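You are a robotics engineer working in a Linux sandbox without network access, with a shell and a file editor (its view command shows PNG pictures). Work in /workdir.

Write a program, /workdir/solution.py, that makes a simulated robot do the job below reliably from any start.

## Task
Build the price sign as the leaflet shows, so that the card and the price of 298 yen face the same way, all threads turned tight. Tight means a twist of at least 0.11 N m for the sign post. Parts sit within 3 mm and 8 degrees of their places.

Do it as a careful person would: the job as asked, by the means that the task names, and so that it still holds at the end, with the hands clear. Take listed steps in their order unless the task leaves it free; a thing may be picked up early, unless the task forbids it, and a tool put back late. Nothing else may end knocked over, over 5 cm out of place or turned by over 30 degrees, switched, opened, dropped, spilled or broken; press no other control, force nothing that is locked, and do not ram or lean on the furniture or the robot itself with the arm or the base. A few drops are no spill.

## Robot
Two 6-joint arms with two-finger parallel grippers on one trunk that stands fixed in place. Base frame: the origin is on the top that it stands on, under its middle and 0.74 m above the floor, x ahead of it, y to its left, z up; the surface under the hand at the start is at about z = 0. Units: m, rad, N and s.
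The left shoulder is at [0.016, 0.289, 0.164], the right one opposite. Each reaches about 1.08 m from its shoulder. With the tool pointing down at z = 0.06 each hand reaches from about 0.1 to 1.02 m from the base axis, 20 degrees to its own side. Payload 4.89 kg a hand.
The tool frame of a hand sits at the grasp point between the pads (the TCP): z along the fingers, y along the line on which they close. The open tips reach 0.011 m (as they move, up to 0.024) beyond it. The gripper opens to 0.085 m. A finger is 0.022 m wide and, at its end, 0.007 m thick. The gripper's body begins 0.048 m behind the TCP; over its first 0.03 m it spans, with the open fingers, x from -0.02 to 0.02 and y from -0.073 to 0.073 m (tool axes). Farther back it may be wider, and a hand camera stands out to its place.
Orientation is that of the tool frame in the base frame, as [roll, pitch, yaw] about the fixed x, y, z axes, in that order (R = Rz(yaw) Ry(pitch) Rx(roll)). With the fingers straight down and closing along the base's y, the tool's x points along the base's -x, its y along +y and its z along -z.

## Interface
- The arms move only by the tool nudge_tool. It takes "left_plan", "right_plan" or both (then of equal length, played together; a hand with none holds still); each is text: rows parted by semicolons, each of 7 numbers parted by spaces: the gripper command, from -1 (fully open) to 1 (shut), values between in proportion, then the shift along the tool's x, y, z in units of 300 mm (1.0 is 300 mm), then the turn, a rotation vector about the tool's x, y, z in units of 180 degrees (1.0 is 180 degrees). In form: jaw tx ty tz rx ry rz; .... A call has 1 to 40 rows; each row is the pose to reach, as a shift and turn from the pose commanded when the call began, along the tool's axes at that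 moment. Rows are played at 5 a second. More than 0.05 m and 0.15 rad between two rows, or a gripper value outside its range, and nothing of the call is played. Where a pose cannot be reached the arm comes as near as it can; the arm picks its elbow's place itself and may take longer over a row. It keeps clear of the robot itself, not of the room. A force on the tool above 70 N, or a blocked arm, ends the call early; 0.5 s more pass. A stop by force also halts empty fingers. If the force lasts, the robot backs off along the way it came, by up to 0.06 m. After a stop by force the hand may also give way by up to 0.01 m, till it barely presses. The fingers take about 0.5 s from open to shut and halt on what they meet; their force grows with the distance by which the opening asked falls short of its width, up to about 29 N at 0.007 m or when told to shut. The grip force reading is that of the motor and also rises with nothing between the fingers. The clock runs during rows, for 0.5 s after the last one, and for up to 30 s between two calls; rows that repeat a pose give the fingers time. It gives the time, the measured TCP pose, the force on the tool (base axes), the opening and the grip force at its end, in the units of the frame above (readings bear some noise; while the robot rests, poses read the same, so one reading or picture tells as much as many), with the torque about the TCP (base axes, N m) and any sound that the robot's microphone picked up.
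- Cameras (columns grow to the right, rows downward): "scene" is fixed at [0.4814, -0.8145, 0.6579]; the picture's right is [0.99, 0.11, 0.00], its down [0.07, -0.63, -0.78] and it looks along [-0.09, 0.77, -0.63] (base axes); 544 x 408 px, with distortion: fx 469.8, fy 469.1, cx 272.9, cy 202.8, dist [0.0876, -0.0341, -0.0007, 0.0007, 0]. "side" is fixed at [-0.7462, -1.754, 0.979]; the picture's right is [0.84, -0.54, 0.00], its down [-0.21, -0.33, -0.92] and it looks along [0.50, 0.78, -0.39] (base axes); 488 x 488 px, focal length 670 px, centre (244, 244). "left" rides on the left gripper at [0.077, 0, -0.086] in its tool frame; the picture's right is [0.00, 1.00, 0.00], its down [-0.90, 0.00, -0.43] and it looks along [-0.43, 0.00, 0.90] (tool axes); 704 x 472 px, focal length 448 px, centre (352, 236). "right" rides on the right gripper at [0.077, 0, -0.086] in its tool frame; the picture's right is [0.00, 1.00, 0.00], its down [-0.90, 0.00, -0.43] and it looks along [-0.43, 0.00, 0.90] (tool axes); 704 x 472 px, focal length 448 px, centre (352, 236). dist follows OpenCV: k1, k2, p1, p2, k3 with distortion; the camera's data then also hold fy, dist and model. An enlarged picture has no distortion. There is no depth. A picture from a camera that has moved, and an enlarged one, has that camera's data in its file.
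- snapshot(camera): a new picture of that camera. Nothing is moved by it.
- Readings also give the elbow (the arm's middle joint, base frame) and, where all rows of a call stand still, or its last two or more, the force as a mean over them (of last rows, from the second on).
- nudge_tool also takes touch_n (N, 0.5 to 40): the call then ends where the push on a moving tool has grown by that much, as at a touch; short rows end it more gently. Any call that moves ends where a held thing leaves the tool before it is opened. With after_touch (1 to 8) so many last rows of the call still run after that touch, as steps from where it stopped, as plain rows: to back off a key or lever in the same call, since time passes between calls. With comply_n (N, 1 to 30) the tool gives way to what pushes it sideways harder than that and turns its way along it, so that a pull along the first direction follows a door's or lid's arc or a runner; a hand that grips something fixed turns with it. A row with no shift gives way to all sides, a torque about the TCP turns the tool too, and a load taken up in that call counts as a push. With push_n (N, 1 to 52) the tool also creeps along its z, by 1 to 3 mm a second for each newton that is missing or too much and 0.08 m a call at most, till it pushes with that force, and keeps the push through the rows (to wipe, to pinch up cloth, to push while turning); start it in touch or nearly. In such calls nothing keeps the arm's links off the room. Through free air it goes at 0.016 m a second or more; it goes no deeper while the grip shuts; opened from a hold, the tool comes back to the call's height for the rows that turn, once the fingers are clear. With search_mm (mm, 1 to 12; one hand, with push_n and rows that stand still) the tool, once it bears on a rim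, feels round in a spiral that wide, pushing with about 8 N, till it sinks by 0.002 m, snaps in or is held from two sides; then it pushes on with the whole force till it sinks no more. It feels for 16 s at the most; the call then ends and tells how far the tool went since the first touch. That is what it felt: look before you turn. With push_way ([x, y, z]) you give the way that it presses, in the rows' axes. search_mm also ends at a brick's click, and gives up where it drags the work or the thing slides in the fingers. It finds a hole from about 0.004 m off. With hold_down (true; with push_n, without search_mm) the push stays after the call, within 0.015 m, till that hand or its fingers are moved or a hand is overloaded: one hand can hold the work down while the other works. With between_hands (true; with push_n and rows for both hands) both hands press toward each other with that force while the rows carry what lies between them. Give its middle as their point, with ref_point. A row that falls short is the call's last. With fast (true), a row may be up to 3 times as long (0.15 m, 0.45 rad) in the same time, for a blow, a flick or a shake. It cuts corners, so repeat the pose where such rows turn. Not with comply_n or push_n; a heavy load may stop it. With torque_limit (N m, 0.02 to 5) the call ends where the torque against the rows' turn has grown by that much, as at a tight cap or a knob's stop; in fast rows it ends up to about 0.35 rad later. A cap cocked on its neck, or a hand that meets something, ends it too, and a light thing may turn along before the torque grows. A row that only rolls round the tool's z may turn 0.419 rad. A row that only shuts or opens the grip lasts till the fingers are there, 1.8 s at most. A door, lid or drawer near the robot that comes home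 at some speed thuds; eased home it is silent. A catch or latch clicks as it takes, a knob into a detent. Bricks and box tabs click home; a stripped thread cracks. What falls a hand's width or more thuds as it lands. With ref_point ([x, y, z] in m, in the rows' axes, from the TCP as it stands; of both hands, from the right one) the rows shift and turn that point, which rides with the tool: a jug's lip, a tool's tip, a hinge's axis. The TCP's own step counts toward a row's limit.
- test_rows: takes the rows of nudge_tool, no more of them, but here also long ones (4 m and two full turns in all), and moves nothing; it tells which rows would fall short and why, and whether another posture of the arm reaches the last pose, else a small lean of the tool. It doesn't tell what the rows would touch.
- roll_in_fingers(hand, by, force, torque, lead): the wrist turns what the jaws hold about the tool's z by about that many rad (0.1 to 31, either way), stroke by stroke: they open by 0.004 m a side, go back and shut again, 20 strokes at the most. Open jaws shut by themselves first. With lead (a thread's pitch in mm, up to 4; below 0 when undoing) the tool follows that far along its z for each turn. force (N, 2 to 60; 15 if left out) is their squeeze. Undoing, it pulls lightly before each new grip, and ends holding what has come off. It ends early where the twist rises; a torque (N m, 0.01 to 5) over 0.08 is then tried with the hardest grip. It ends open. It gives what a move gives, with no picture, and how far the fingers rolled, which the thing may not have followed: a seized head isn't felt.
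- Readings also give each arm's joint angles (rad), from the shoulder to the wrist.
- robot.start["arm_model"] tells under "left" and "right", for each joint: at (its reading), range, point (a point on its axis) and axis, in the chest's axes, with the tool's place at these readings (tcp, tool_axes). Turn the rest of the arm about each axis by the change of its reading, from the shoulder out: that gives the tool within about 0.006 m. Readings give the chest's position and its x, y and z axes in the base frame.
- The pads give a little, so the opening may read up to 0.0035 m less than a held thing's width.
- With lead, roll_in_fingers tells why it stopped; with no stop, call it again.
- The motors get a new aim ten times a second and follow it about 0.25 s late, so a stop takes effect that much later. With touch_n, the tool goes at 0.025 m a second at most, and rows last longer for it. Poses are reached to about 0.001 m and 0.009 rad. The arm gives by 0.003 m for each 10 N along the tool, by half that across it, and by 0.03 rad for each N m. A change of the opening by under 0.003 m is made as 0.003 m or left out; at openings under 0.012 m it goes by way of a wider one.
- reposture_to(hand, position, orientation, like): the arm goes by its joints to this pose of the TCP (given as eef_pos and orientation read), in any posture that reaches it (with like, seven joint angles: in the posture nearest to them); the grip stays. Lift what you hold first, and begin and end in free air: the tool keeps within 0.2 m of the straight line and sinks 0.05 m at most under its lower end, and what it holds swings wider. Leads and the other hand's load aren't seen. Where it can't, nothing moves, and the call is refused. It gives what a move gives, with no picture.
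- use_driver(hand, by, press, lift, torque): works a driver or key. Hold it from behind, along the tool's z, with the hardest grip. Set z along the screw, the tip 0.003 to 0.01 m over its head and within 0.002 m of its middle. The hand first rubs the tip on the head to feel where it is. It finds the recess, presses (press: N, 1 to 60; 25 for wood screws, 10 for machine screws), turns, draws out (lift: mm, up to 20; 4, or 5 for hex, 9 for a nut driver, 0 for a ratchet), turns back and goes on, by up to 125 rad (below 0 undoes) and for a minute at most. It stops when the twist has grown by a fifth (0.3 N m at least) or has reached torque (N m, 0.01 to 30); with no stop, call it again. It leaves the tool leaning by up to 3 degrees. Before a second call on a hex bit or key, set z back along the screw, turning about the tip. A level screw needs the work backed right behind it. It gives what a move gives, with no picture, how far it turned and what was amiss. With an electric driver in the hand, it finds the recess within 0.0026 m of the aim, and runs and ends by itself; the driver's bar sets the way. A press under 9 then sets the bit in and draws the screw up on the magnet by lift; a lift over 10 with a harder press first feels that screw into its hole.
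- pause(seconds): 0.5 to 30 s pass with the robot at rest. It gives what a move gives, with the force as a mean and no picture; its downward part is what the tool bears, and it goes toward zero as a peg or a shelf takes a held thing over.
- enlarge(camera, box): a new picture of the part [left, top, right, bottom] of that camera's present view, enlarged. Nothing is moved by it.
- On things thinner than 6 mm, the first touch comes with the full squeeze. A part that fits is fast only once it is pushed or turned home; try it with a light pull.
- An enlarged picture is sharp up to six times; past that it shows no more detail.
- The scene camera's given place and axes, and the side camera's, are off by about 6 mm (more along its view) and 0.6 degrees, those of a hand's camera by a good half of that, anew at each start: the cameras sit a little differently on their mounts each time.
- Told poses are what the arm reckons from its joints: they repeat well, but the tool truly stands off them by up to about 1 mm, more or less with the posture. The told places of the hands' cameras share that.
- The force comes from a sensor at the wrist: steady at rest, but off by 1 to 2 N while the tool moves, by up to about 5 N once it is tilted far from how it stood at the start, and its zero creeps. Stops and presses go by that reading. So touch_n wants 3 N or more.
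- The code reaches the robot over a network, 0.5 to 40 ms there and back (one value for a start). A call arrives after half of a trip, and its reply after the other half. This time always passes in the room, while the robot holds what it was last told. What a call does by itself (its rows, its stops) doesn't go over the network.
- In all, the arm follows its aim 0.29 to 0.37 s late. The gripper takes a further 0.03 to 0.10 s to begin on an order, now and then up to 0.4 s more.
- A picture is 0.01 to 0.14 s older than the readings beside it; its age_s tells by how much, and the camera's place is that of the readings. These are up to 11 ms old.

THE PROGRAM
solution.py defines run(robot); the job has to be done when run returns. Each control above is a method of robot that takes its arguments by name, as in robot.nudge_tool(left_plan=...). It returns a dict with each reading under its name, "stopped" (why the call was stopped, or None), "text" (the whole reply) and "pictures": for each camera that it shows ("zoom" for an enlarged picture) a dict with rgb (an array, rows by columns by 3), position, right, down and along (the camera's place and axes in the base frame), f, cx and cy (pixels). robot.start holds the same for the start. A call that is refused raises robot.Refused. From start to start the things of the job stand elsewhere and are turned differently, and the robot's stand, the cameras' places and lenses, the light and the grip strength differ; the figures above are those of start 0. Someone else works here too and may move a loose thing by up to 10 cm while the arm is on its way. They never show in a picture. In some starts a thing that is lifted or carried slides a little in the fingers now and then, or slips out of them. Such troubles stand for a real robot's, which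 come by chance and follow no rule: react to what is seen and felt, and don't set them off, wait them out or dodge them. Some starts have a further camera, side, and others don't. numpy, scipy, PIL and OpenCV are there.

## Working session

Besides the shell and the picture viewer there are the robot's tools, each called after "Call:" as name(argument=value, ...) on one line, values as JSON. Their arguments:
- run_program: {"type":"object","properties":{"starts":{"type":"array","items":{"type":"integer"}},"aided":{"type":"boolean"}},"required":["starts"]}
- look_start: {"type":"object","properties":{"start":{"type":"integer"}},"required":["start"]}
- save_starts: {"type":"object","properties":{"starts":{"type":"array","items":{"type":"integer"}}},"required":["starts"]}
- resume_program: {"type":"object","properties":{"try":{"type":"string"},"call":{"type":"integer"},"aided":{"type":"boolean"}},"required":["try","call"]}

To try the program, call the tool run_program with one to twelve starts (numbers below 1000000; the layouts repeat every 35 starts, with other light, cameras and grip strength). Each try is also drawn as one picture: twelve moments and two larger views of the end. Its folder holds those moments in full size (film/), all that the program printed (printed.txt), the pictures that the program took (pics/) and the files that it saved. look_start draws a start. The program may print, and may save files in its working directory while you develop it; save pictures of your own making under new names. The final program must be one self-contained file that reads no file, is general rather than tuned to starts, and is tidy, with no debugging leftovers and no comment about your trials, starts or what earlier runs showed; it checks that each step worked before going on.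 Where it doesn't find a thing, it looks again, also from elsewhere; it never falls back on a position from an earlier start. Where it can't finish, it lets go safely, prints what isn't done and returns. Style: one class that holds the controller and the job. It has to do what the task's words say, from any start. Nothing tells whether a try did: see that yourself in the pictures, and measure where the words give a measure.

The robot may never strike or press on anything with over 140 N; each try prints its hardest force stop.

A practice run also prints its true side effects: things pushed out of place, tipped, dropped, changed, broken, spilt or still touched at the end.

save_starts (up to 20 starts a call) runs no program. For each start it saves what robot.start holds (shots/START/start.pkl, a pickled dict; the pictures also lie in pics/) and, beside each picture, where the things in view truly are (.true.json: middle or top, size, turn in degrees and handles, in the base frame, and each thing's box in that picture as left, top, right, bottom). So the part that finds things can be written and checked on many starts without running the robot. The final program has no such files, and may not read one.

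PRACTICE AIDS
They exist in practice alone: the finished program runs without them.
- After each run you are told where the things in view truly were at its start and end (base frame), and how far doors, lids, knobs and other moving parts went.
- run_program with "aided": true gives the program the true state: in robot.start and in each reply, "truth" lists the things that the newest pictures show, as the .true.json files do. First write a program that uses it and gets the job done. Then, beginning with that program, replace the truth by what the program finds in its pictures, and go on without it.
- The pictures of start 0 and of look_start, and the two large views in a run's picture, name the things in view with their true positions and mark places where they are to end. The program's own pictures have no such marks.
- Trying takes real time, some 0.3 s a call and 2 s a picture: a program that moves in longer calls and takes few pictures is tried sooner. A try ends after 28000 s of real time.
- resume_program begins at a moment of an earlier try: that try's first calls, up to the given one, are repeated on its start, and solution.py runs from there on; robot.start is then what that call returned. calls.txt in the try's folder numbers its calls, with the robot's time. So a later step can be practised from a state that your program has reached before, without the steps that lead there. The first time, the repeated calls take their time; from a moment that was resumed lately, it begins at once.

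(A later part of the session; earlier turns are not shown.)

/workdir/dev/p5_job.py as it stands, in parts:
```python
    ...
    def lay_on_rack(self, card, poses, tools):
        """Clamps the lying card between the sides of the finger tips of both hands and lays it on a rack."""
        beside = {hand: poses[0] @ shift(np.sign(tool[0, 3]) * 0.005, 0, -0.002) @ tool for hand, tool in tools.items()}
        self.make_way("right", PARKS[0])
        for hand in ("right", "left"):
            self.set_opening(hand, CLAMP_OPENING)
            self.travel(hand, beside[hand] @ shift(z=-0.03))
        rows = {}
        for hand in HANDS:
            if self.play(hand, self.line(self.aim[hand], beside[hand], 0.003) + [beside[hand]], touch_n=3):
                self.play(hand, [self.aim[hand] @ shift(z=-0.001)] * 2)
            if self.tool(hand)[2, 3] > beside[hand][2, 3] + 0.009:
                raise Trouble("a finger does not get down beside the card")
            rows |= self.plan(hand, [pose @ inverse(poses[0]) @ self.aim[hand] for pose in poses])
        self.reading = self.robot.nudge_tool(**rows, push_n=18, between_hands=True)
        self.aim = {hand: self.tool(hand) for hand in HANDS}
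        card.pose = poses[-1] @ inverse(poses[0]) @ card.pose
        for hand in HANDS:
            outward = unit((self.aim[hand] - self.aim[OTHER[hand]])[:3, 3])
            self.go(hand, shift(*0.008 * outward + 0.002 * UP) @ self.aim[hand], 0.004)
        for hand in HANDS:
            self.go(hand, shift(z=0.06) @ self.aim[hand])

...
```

View /workdir/runs/063_start466/film.png

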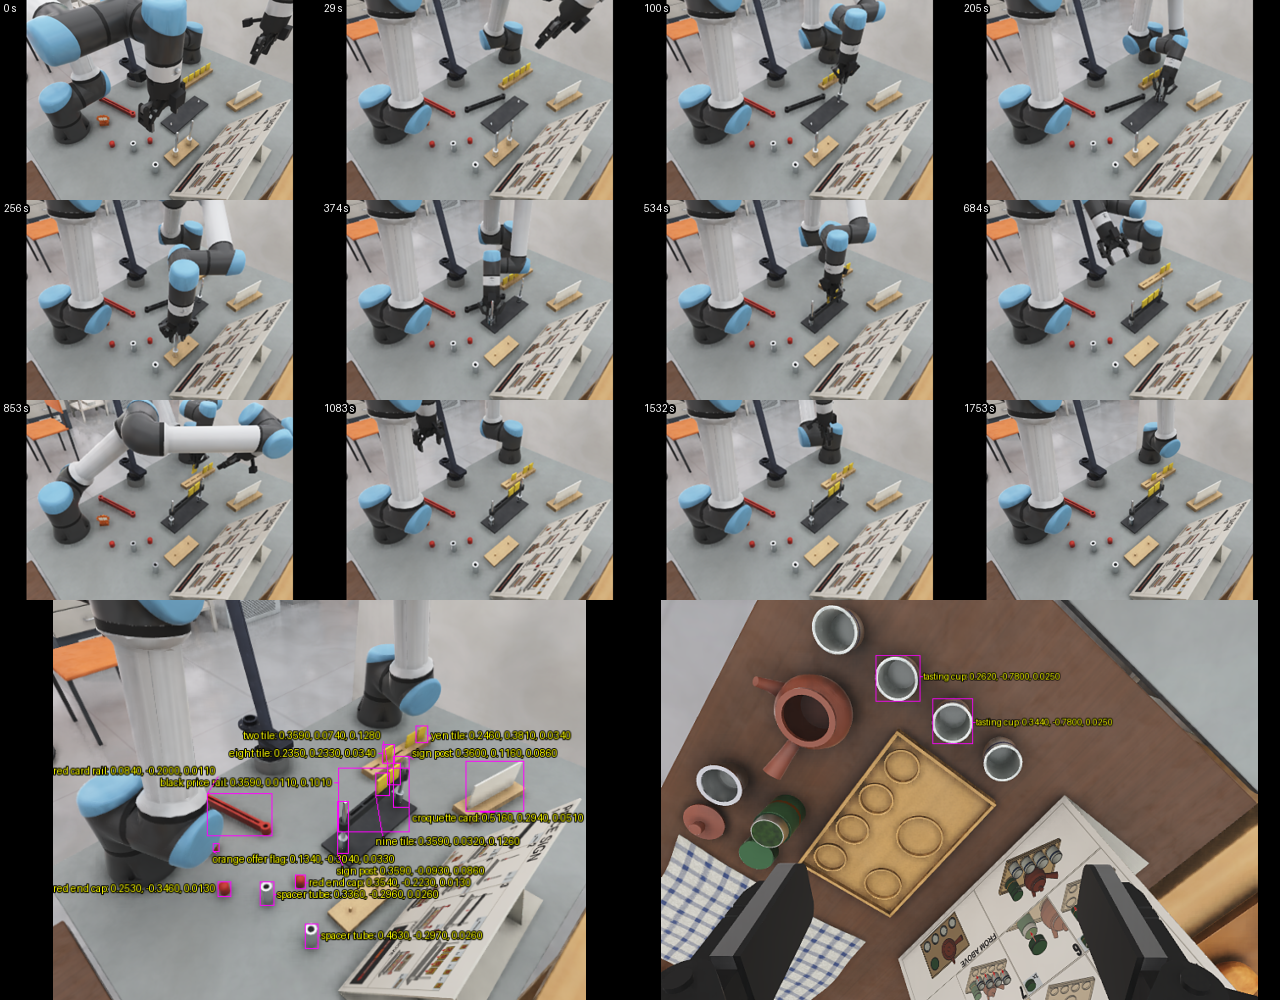

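```bash
cd /workdir; python3 - <<'E'
import cv2,glob,numpy as np
ims=[]
for n in (239,248,251,253,256,258,261,276,282,284,292,304):
    f=glob.glob(f'runs/063_start466/pics/{n:03d}_*.png')[0]
    im=cv2.resize(cv2.imread(f),(520,349)); cv2.putText(im,str(n),(6,22),0,0.7,(0,255,255),2); ims.append(im)
cv2.imwrite('dev/m_466.png',np.vstack([np.hstack(ims[i:i+3]) for i in range(0,12,3)]))
E
sed -n 222,275p runs/063_start466/calls.txt | tr '\n' ';' | sed 's/nudge_tool/n/g'; sed -n '/def read(/,/^    def /p' dev/p4_*.py; sed -n '/def confirm(/,/^    def /p' dev/p4_*.py;  sed -n '/def locate_with_load(/,/^    def /p' dev/p4_*.py; sed -n '/def align(/,/^    def /p' dev/p4_*.py; sed -n '/def empty_slots(/,/^    def /p' dev/p*.py; sed -n '/def place(/,/^    def /p' dev/p*.py; sed -n 50,62p dev/p1_parts.py
```

```text
222 581.8 s snapshot;223 589.1 s n;224 589.1 s snapshot;225 603.5 s n;226 603.5 s snapshot;227 621.0 s n;228 621.0 s snapshot;229 646.5 s n;230 646.5 s snapshot;231 679.8 s n;232 679.9 s enlarge;233 683.7 s n;234 683.7 s enlarge;235 687.4 s n;236 687.4 s enlarge;237 691.5 s n;238 691.5 s enlarge;239 695.6 s n;240 695.6 s enlarge;241 699.2 s n;242 699.2 s enlarge;243 703.0 s n;244 703.0 s snapshot;245 705.1 s n;246 705.1 s snapshot;247 707.8 s n;248 709.0 s n;249 710.9 s n;250 710.9 s snapshot;251 717.3 s n;252 717.3 s snapshot;253 718.6 s n;254 721.4 s n;255 722.5 s n;256 724.3 s n;257 741.5 s n;258 742.8 s n;259 742.8 s snapshot;260 745.0 s n;261 748.2 s n;262 748.2 s snapshot;263 751.6 s n;264 751.6 s snapshot;265 756.9 s n;266 756.9 s snapshot;267 758.3 s n;268 767.0 s n;269 768.2 s n;270 768.2 s snapshot;271 777.3 s n;272 778.4 s n;273 782.3 s n;274 782.3 s snapshot;275 783.7 s n;    def read(self, parts):
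        """Looks at flat parts that stand in a row, or at a part that has fallen, till it is known which way each faces."""
        unread, before = list(parts), []
        front, read_face = (UP, self.read_slots) if parts[0].kind in RAILS else ((0, -1, 0), self.read_print)
        for part in parts:
            part.is_read = False
        for _ in range(6):
            points = np.vstack([moved(part.pose, PRINTS[part.kind][::4, ::4].reshape(-1, 3)) for part in unread])
            before.append(self.close_up(self.go_and_look(points, unread[0].pose[:3, :3] @ front, before), points))
            unread = [part for part in unread if not read_face(before[-1], part)]
            if not unread:
                return
        raise Trouble(f"it cannot be seen which way the {parts[0].kind} faces")

    def read_slots(self, view, rail):
    def confirm(self, views, holder):
        """Tells whether the pictures show the holder and its load about where they were, and notes just where."""
        fit = self.locate_with_load(views, holder, (0.002, 0.002, 0, 0, 0, 0.02), 0.005)
        if fit.share > 0.5 and fit.worst > 0.3 and fit.doubt[:2].max() < 0.001:
            self.place(holder, fit.pose)
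            return True
        return False

    def align(self, view, holder, least_share):
    def locate_with_load(self, views, holder, freedom, reach, guess=None):
        """Fits a thing together with the parts that sit firmly on it, from where it was or from a guess."""
        members = [(holder, np.eye(4))] + [(part, part.seat) for part in self.things if part.holder is holder]

        def edges_in(view, pose):
            things = [Record(kind=part.kind, pose=pose @ seat) for part, seat in members]
            others = [thing for thing in self.standing_near(pose, holder) if thing.holder is not holder]
            return [(tint, moved(seat, points), ways @ seat[:3, :3].T) for thing, (_, seat) in zip(things, members)
                    if thing.kind not in (*LEANING, "flag")
                    for tint, points, ways in self.edges(view, thing.kind, thing.pose, others + [t for t in things if t is not thing])]
        return self.fit(views, edges_in, holder.pose if guess is None else guess, freedom, reach)

    def align(self, view, holder, least_share):
        """Corrects the place that a picture was taken from by a holder whose own is known; tells whether it shows there."""
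        fit = self.locate_with_load([view], holder, (0.002, 0.002, 0.001, 0, 0, 0.005), 0.004)
        if fit.share > least_share:
            view.tool = holder.pose @ inverse(fit.pose) @ view.tool
        return fit.share > least_share

    def track(self, views, holder):
    def empty_slots(self, part, rests=(np.eye(4),)):
        """The places that hold a tile or the card, upright or in these poses, and are not taken."""
        rack = self.the(f"{part.kind} rack")
        slots = [Record(holder=rack, seat=shift(x, 0, 0.006), entry=0.014) for x in (RACK_SLOTS if part.kind == "tile" else [0])]
        slots += [Record(holder=self.sign, seat=shift(x, 0, 0.056), entry=0.016) for x in SLOTS if part.kind == "tile"]
        others = [other for other in self.things if other.kind == part.kind and other is not part]
        return [Record(**{**vars(slot), "seat": slot.seat @ turn(z=yaw) @ rest}) for slot, yaw, rest in product(slots, (0, np.pi), rests)
                if all(apart(other.pose, self.pose_of(slot)) > 0.02 for other in others)]

    def free_spots(self, hand, part, rests):
    def place(self, thing, pose):
        """Notes where a thing is now, and with it what it holds."""
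        thing.pose = pose
        for part in self.things:
            if part.holder is thing:
                part.pose = pose @ part.seat
        if thing.holder:
            thing.seat = inverse(thing.holder.pose) @ pose
            if thing.home and thing.home.holder is thing.holder and stands(pose):
                thing.home.seat = thing.seat

    def look_down(self, hand):
PEGS = (-0.04, 0.04)
# The leaflet's steps: the part, its seat along and above the foot, and how far it slides in.
STEPS = [*(("post", x, 0.01, 0.011) for x in STUDS),
         ("black rail", 0, 0.05, 0.111),
         *((f"tile {mark}", x, 0.056, 0.016) for mark, x in zip(("2", "9", "8", "yen"), SLOTS)),
         *(("tube", x, 0.072, 0.089) for x in STUDS),
         ("red rail", 0, 0.124, 0.037),
         *(("cap", x, 0.146, 0.015) for x in STUDS),
         ("card", 0, 0.13, 0.016),
         ("flag", 0, 0.208, 0.012)]
# How far over its seat a part may bear and count as put in; a post first meets its thread.
BEARING = {"post": (0.0018, 0.007), **dict.fromkeys(RAILS, (-0.005, 0.01))}
# Twists on a post: with a margin over what counts as tight, and at the firm end of its thread.
```

View /workdir/dev/m_466.png

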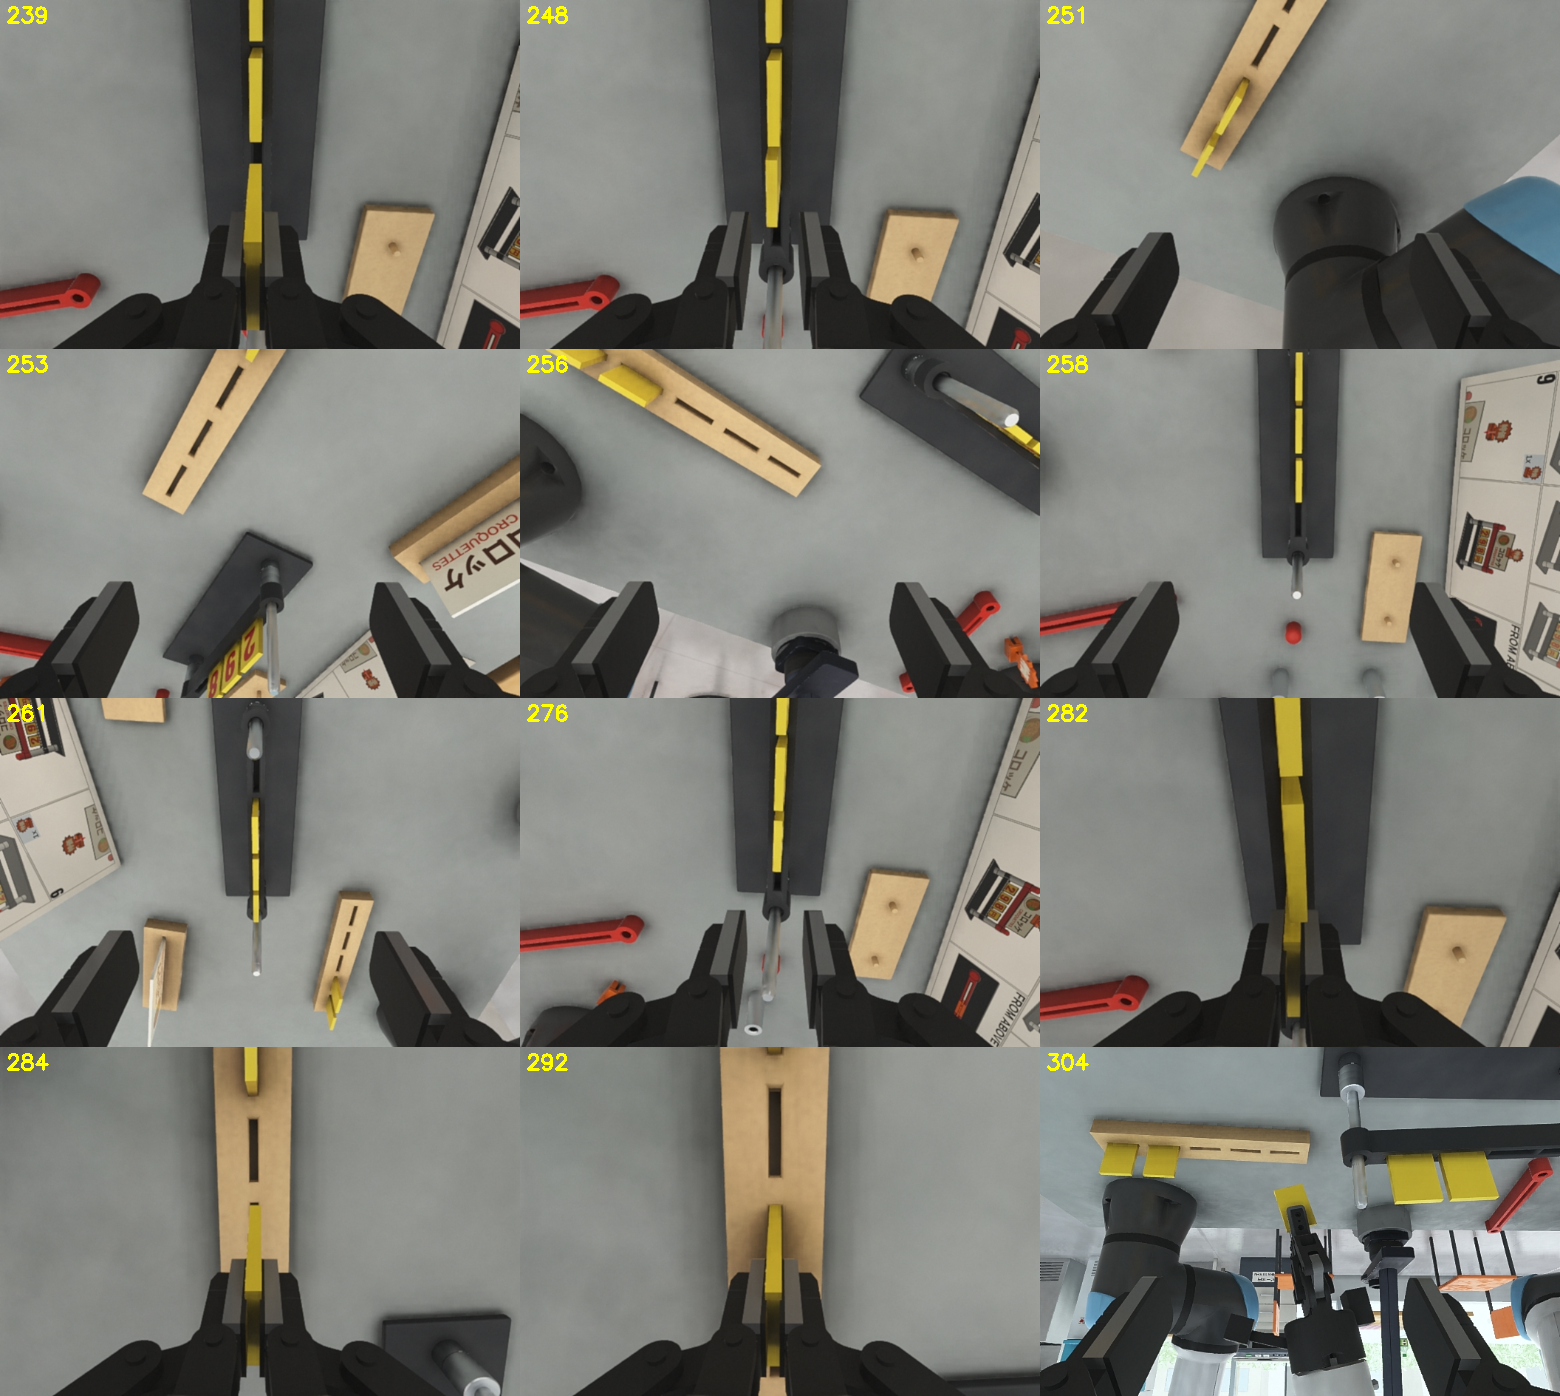

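```bash
cd /workdir; python3 - <<'E'
import cv2,glob,numpy as np
ims=[]
for s,n in ((466,263),(466,268),(466,272),(466,253),(472,-1),(473,-1)):
    f=glob.glob(f'runs/063_start{s}/pics/{n:03d}_*.png')[0] if n>0 else sorted(glob.glob(f'runs/063_start{s}/pics/*.png'))[-1]
    im=cv2.resize(cv2.imread(f)[::-1,::-1],(600,402)); cv2.putText(im,f'{s} {n}',(6,22),0,0.7,(0,255,255),2); ims.append(im)
cv2.imwrite('dev/m_466b.png',np.vstack([np.hstack(ims[i:i+3]) for i in range(0,6,3)]))
E
sed -n 186,222p runs/063_start466/calls.txt | tr '\n' ';' | sed 's/nudge_tool/n/g'; grep -n '"tile"' dev/p1_*.py | cut -c1-200; grep -n "SLOTS\|COCKED" dev/p1_*.py; sed -n '/^COCKED/,+3p' dev/p1_looks.py; sed -n 195,262p dev/p3_plan.py
```

```text
186 495.1 s snapshot;187 497.3 s n;188 497.4 s snapshot;189 500.2 s n;190 501.4 s n;191 503.3 s n;192 508.4 s n;193 508.4 s snapshot;194 509.9 s n;195 512.7 s n;196 513.7 s n;197 515.6 s n;198 533.8 s n;199 535.5 s n;200 537.3 s n;201 537.4 s snapshot;202 540.9 s n;203 541.9 s n;204 541.9 s snapshot;205 544.2 s n;206 544.2 s snapshot;207 546.8 s n;208 548.1 s n;209 549.9 s n;210 555.7 s n;211 555.7 s snapshot;212 557.1 s n;213 559.9 s n;214 561.0 s n;215 562.6 s n;216 568.9 s n;217 570.1 s n;218 571.9 s n;219 571.9 s snapshot;220 574.0 s n;221 581.8 s n;222 581.8 s snapshot;dev/p1_looks.py:40:    "tile": body("yellow", block(0.036, 0.005, 0, 0.056)) + marks("any", block(0.036, 0.005, 0.056, 0.056)),
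dev/p1_looks.py:72:          "tile": resting("tile", *(turn(*slope) @ ON_ITS_BACK
dev/p1_looks.py:77:              ("tile", 0.018, [(0.0185 * np.cos(2 * angle), angle) for angle in np.radians([10, 21, 33, 45, 57, 68])]),
dev/p1_looks.py:104:          for kind, (half, front, top, bottom) in {"tile": (0.016, 0.0026, 0.054, 0.017), "card": (0.08, 0.0035, 0.085, 0.025)}.items()}
dev/p1_parts.py:8:    "tile": [box(0.036, 0.005, 0, 0.056)],
dev/p1_parts.py:22:LEANING = ("tile", "card")
dev/p1_parts.py:40:    "tile": [pinch(0.037, 0.005, 0.022), pinch(0.019, 0.005, 0.022, mounts=False),
dev/p1_looks.py:38:    "black rail": body("dark", *RAIL_BODY) + marks("dim", *(block(0.0373, 0.0054, 0.022, 0.022, x) for x in SLOTS)),
dev/p1_looks.py:47:    "tile rack": body("wood", block(0.26, 0.044, 0, 0.02)) + marks("dim", *(block(0.038, 0.0056, 0.02, 0.02, x) for x in RACK_SLOTS)),
dev/p1_looks.py:75:COCKED = {kind: [shift(side * corner) @ turn(y=side * angle) @ shift(-side * half) for side in (1, -1) for corner, angle in ways]
dev/p1_looks.py:106:PRINTS.update(dict.fromkeys(RAILS, np.array([[(slot + x, y, 0.022) for slot in SLOTS for x in np.linspace(-0.014, 0.014, 8)]
dev/p1_parts.py:48:SLOTS = (-0.0642, -0.0214, 0.0214, 0.0642)
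dev/p1_parts.py:49:RACK_SLOTS = (-0.1, -0.05, 0, 0.05, 0.1)
dev/p1_parts.py:54:         *((f"tile {mark}", x, 0.056, 0.016) for mark, x in zip(("2", "9", "8", "yen"), SLOTS)),
COCKED = {kind: [shift(side * corner) @ turn(y=side * angle) @ shift(-side * half) for side in (1, -1) for corner, angle in ways]
          for kind, half, ways in (
              ("tile", 0.018, [(0.0185 * np.cos(2 * angle), angle) for angle in np.radians([10, 21, 33, 45, 57, 68])]),
              ("card", 0.085, [(x, np.arctan(0.014 / (x + 0.086))) for x in np.arange(0.002, 0.08, 0.011)]))}
        a fallen rail is held by its upper half, so that it can be tipped over."""
        outline, up = self.corners(part.kind), part.pose[2, :3]
        side = np.argmax(np.abs(up))
        under = 0.0005 if part.kind == "tile" else 0.0125 if part.kind in RAILS and not stands(part.pose) else 0.002
        for axis, spare in ((UP, 0.002), (np.eye(3)[side] * np.sign(up[side]), under)):
            tool = shift(*axis * max((outline @ axis).min() + spare - (self.finger_tips(tool, width) @ axis).min(), 0)) @ tool
        return tool

    def grasps(self, part):
        """The ways to take a part, the plainest first."""
        ways, is_standing = [], stands(part.pose)
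        for rank, hold in enumerate(PINCHES[part.kind][:1 if is_standing else None]):
            yaws = ROUND if part.kind in ROUND_KINDS and is_standing else (0, np.pi)
            for place, yaw, tilt in product(hold.places, yaws, TILTS if is_standing else ALL_TILTS):
                in_part = hold.frame @ shift(place) @ turn(z=yaw) @ turn(y=tilt) @ DOWN @ shift(z=-PINCH_DEPTH)
                if (part.pose @ in_part)[2, 2] > -0.4 or abs((part.pose @ in_part)[2, 1]) > 0.6:
                    continue
                drawn_back = self.within(part, in_part, hold.width)
                tool, palm = part.pose @ drawn_back, self.hand_shape(part.pose @ drawn_back, hold.width)[-6:]
                bite = -self.distance_to(part, moved(tool, [(x, 0, self.tip_reach(hold.width) - 0.002) for x in (-0.009, 0, 0.009)]))
                misses = sum(np.allclose(tool, miss, atol=0.3) and apart(tool, miss) < 0.03 for miss in self.misses)
                if misses > 1 or (self.distance_to(part, palm[:, :3]) < palm[:, 3] - 0.002).any() or not is_standing and (
                        bite.max() < -0.001 or self.finger_tips(tool, hold.opening)[:, 2].min() < -0.001
                        or part.kind == "post" and hold.mounts):
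                    continue
                cost = np.arccos(-tool[2, 2].clip(-1, 1)) + 12 * abs(place) + 0.5 * misses
                if not is_standing:
                    can_stand, *can_lie = [(rest @ in_part)[2, 2] < -0.55 for rest in (np.eye(4), *LAID[part.kind])]
                    cost += 1.5 * (not can_stand) * (2 - any(can_lie)) + abs(tool[2, 1]) + 0.1 * rank
                for hand in HANDS:
                    if arm := self.arm_shape(hand, tool):
                        ways.append(Record(hand=hand, tool=tool, grip=inverse(drawn_back), pinch=hold,
                                           mounts=hold.mounts and place == 0,
                                           cost=cost + 0.04 * abs(arm.roll) + 0.1 * (hand != self.busy)))
        return sorted(ways, key=lambda way: way.cost)

    def rated_grasps(self, part, goal):
        """The ways to take a part that leave room for the hand, the best first; direct ones also mount it."""
        waiting = []
        for way in self.grasps(part):
            while waiting and waiting[0].rating <= way.cost:
                yield waiting.pop(0)
            way.park = self.best_park(way.hand, [way.tool, self.stand_off(way.tool)])
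            other_tool = self.park_pose(OTHER[way.hand], way.park)
            way.gap = self.grasp_gap(way, part, other_tool)
            if way.gap > -0.02:
                way.turn, room = self.placing(way.hand, part, way, goal, TURNS[part.kind], other_tool) if way.mounts else (0, -1)
                way.direct = room > 0
                way.rating = (way.cost + 0.7 * (not way.direct) + 0.08 * PARKS.index(way.park)
                              + 30 * max(0.008 - way.gap, 0) + 400 * np.clip(-way.gap, 0, 0.01))
                waiting = sorted(waiting + [way], key=lambda other: other.rating)
        yield from waiting

    def choose_grasp(self, part, target, stops, tries, least_gap):
        """The best way to take the part that the arm can follow through to the target, with so many stopovers at most."""
        goal = self.pose_of(target)
        for way in islice(self.rated_grasps(part, goal), tries):
            if way.gap < least_gap or not (stops or way.direct):
                continue
            with self.supposing(part):
                hand = way.hand
                self.suppose_parked(hand, way.park)
                if self.way_to(hand, self.stand_off(way.tool)):
                    self.held[hand], self.aim[hand] = part, shift(z=0.03) @ way.tool
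                    part.grip, part.pinch = way.grip, way.pinch
                    if (self.way_to(hand, self.lookout(hand, goal @ turn(z=way.turn), target.entry)) if way.direct
                            else stops == np.inf or self.stopover(hand, target, stops - 1)):
                        return way
```

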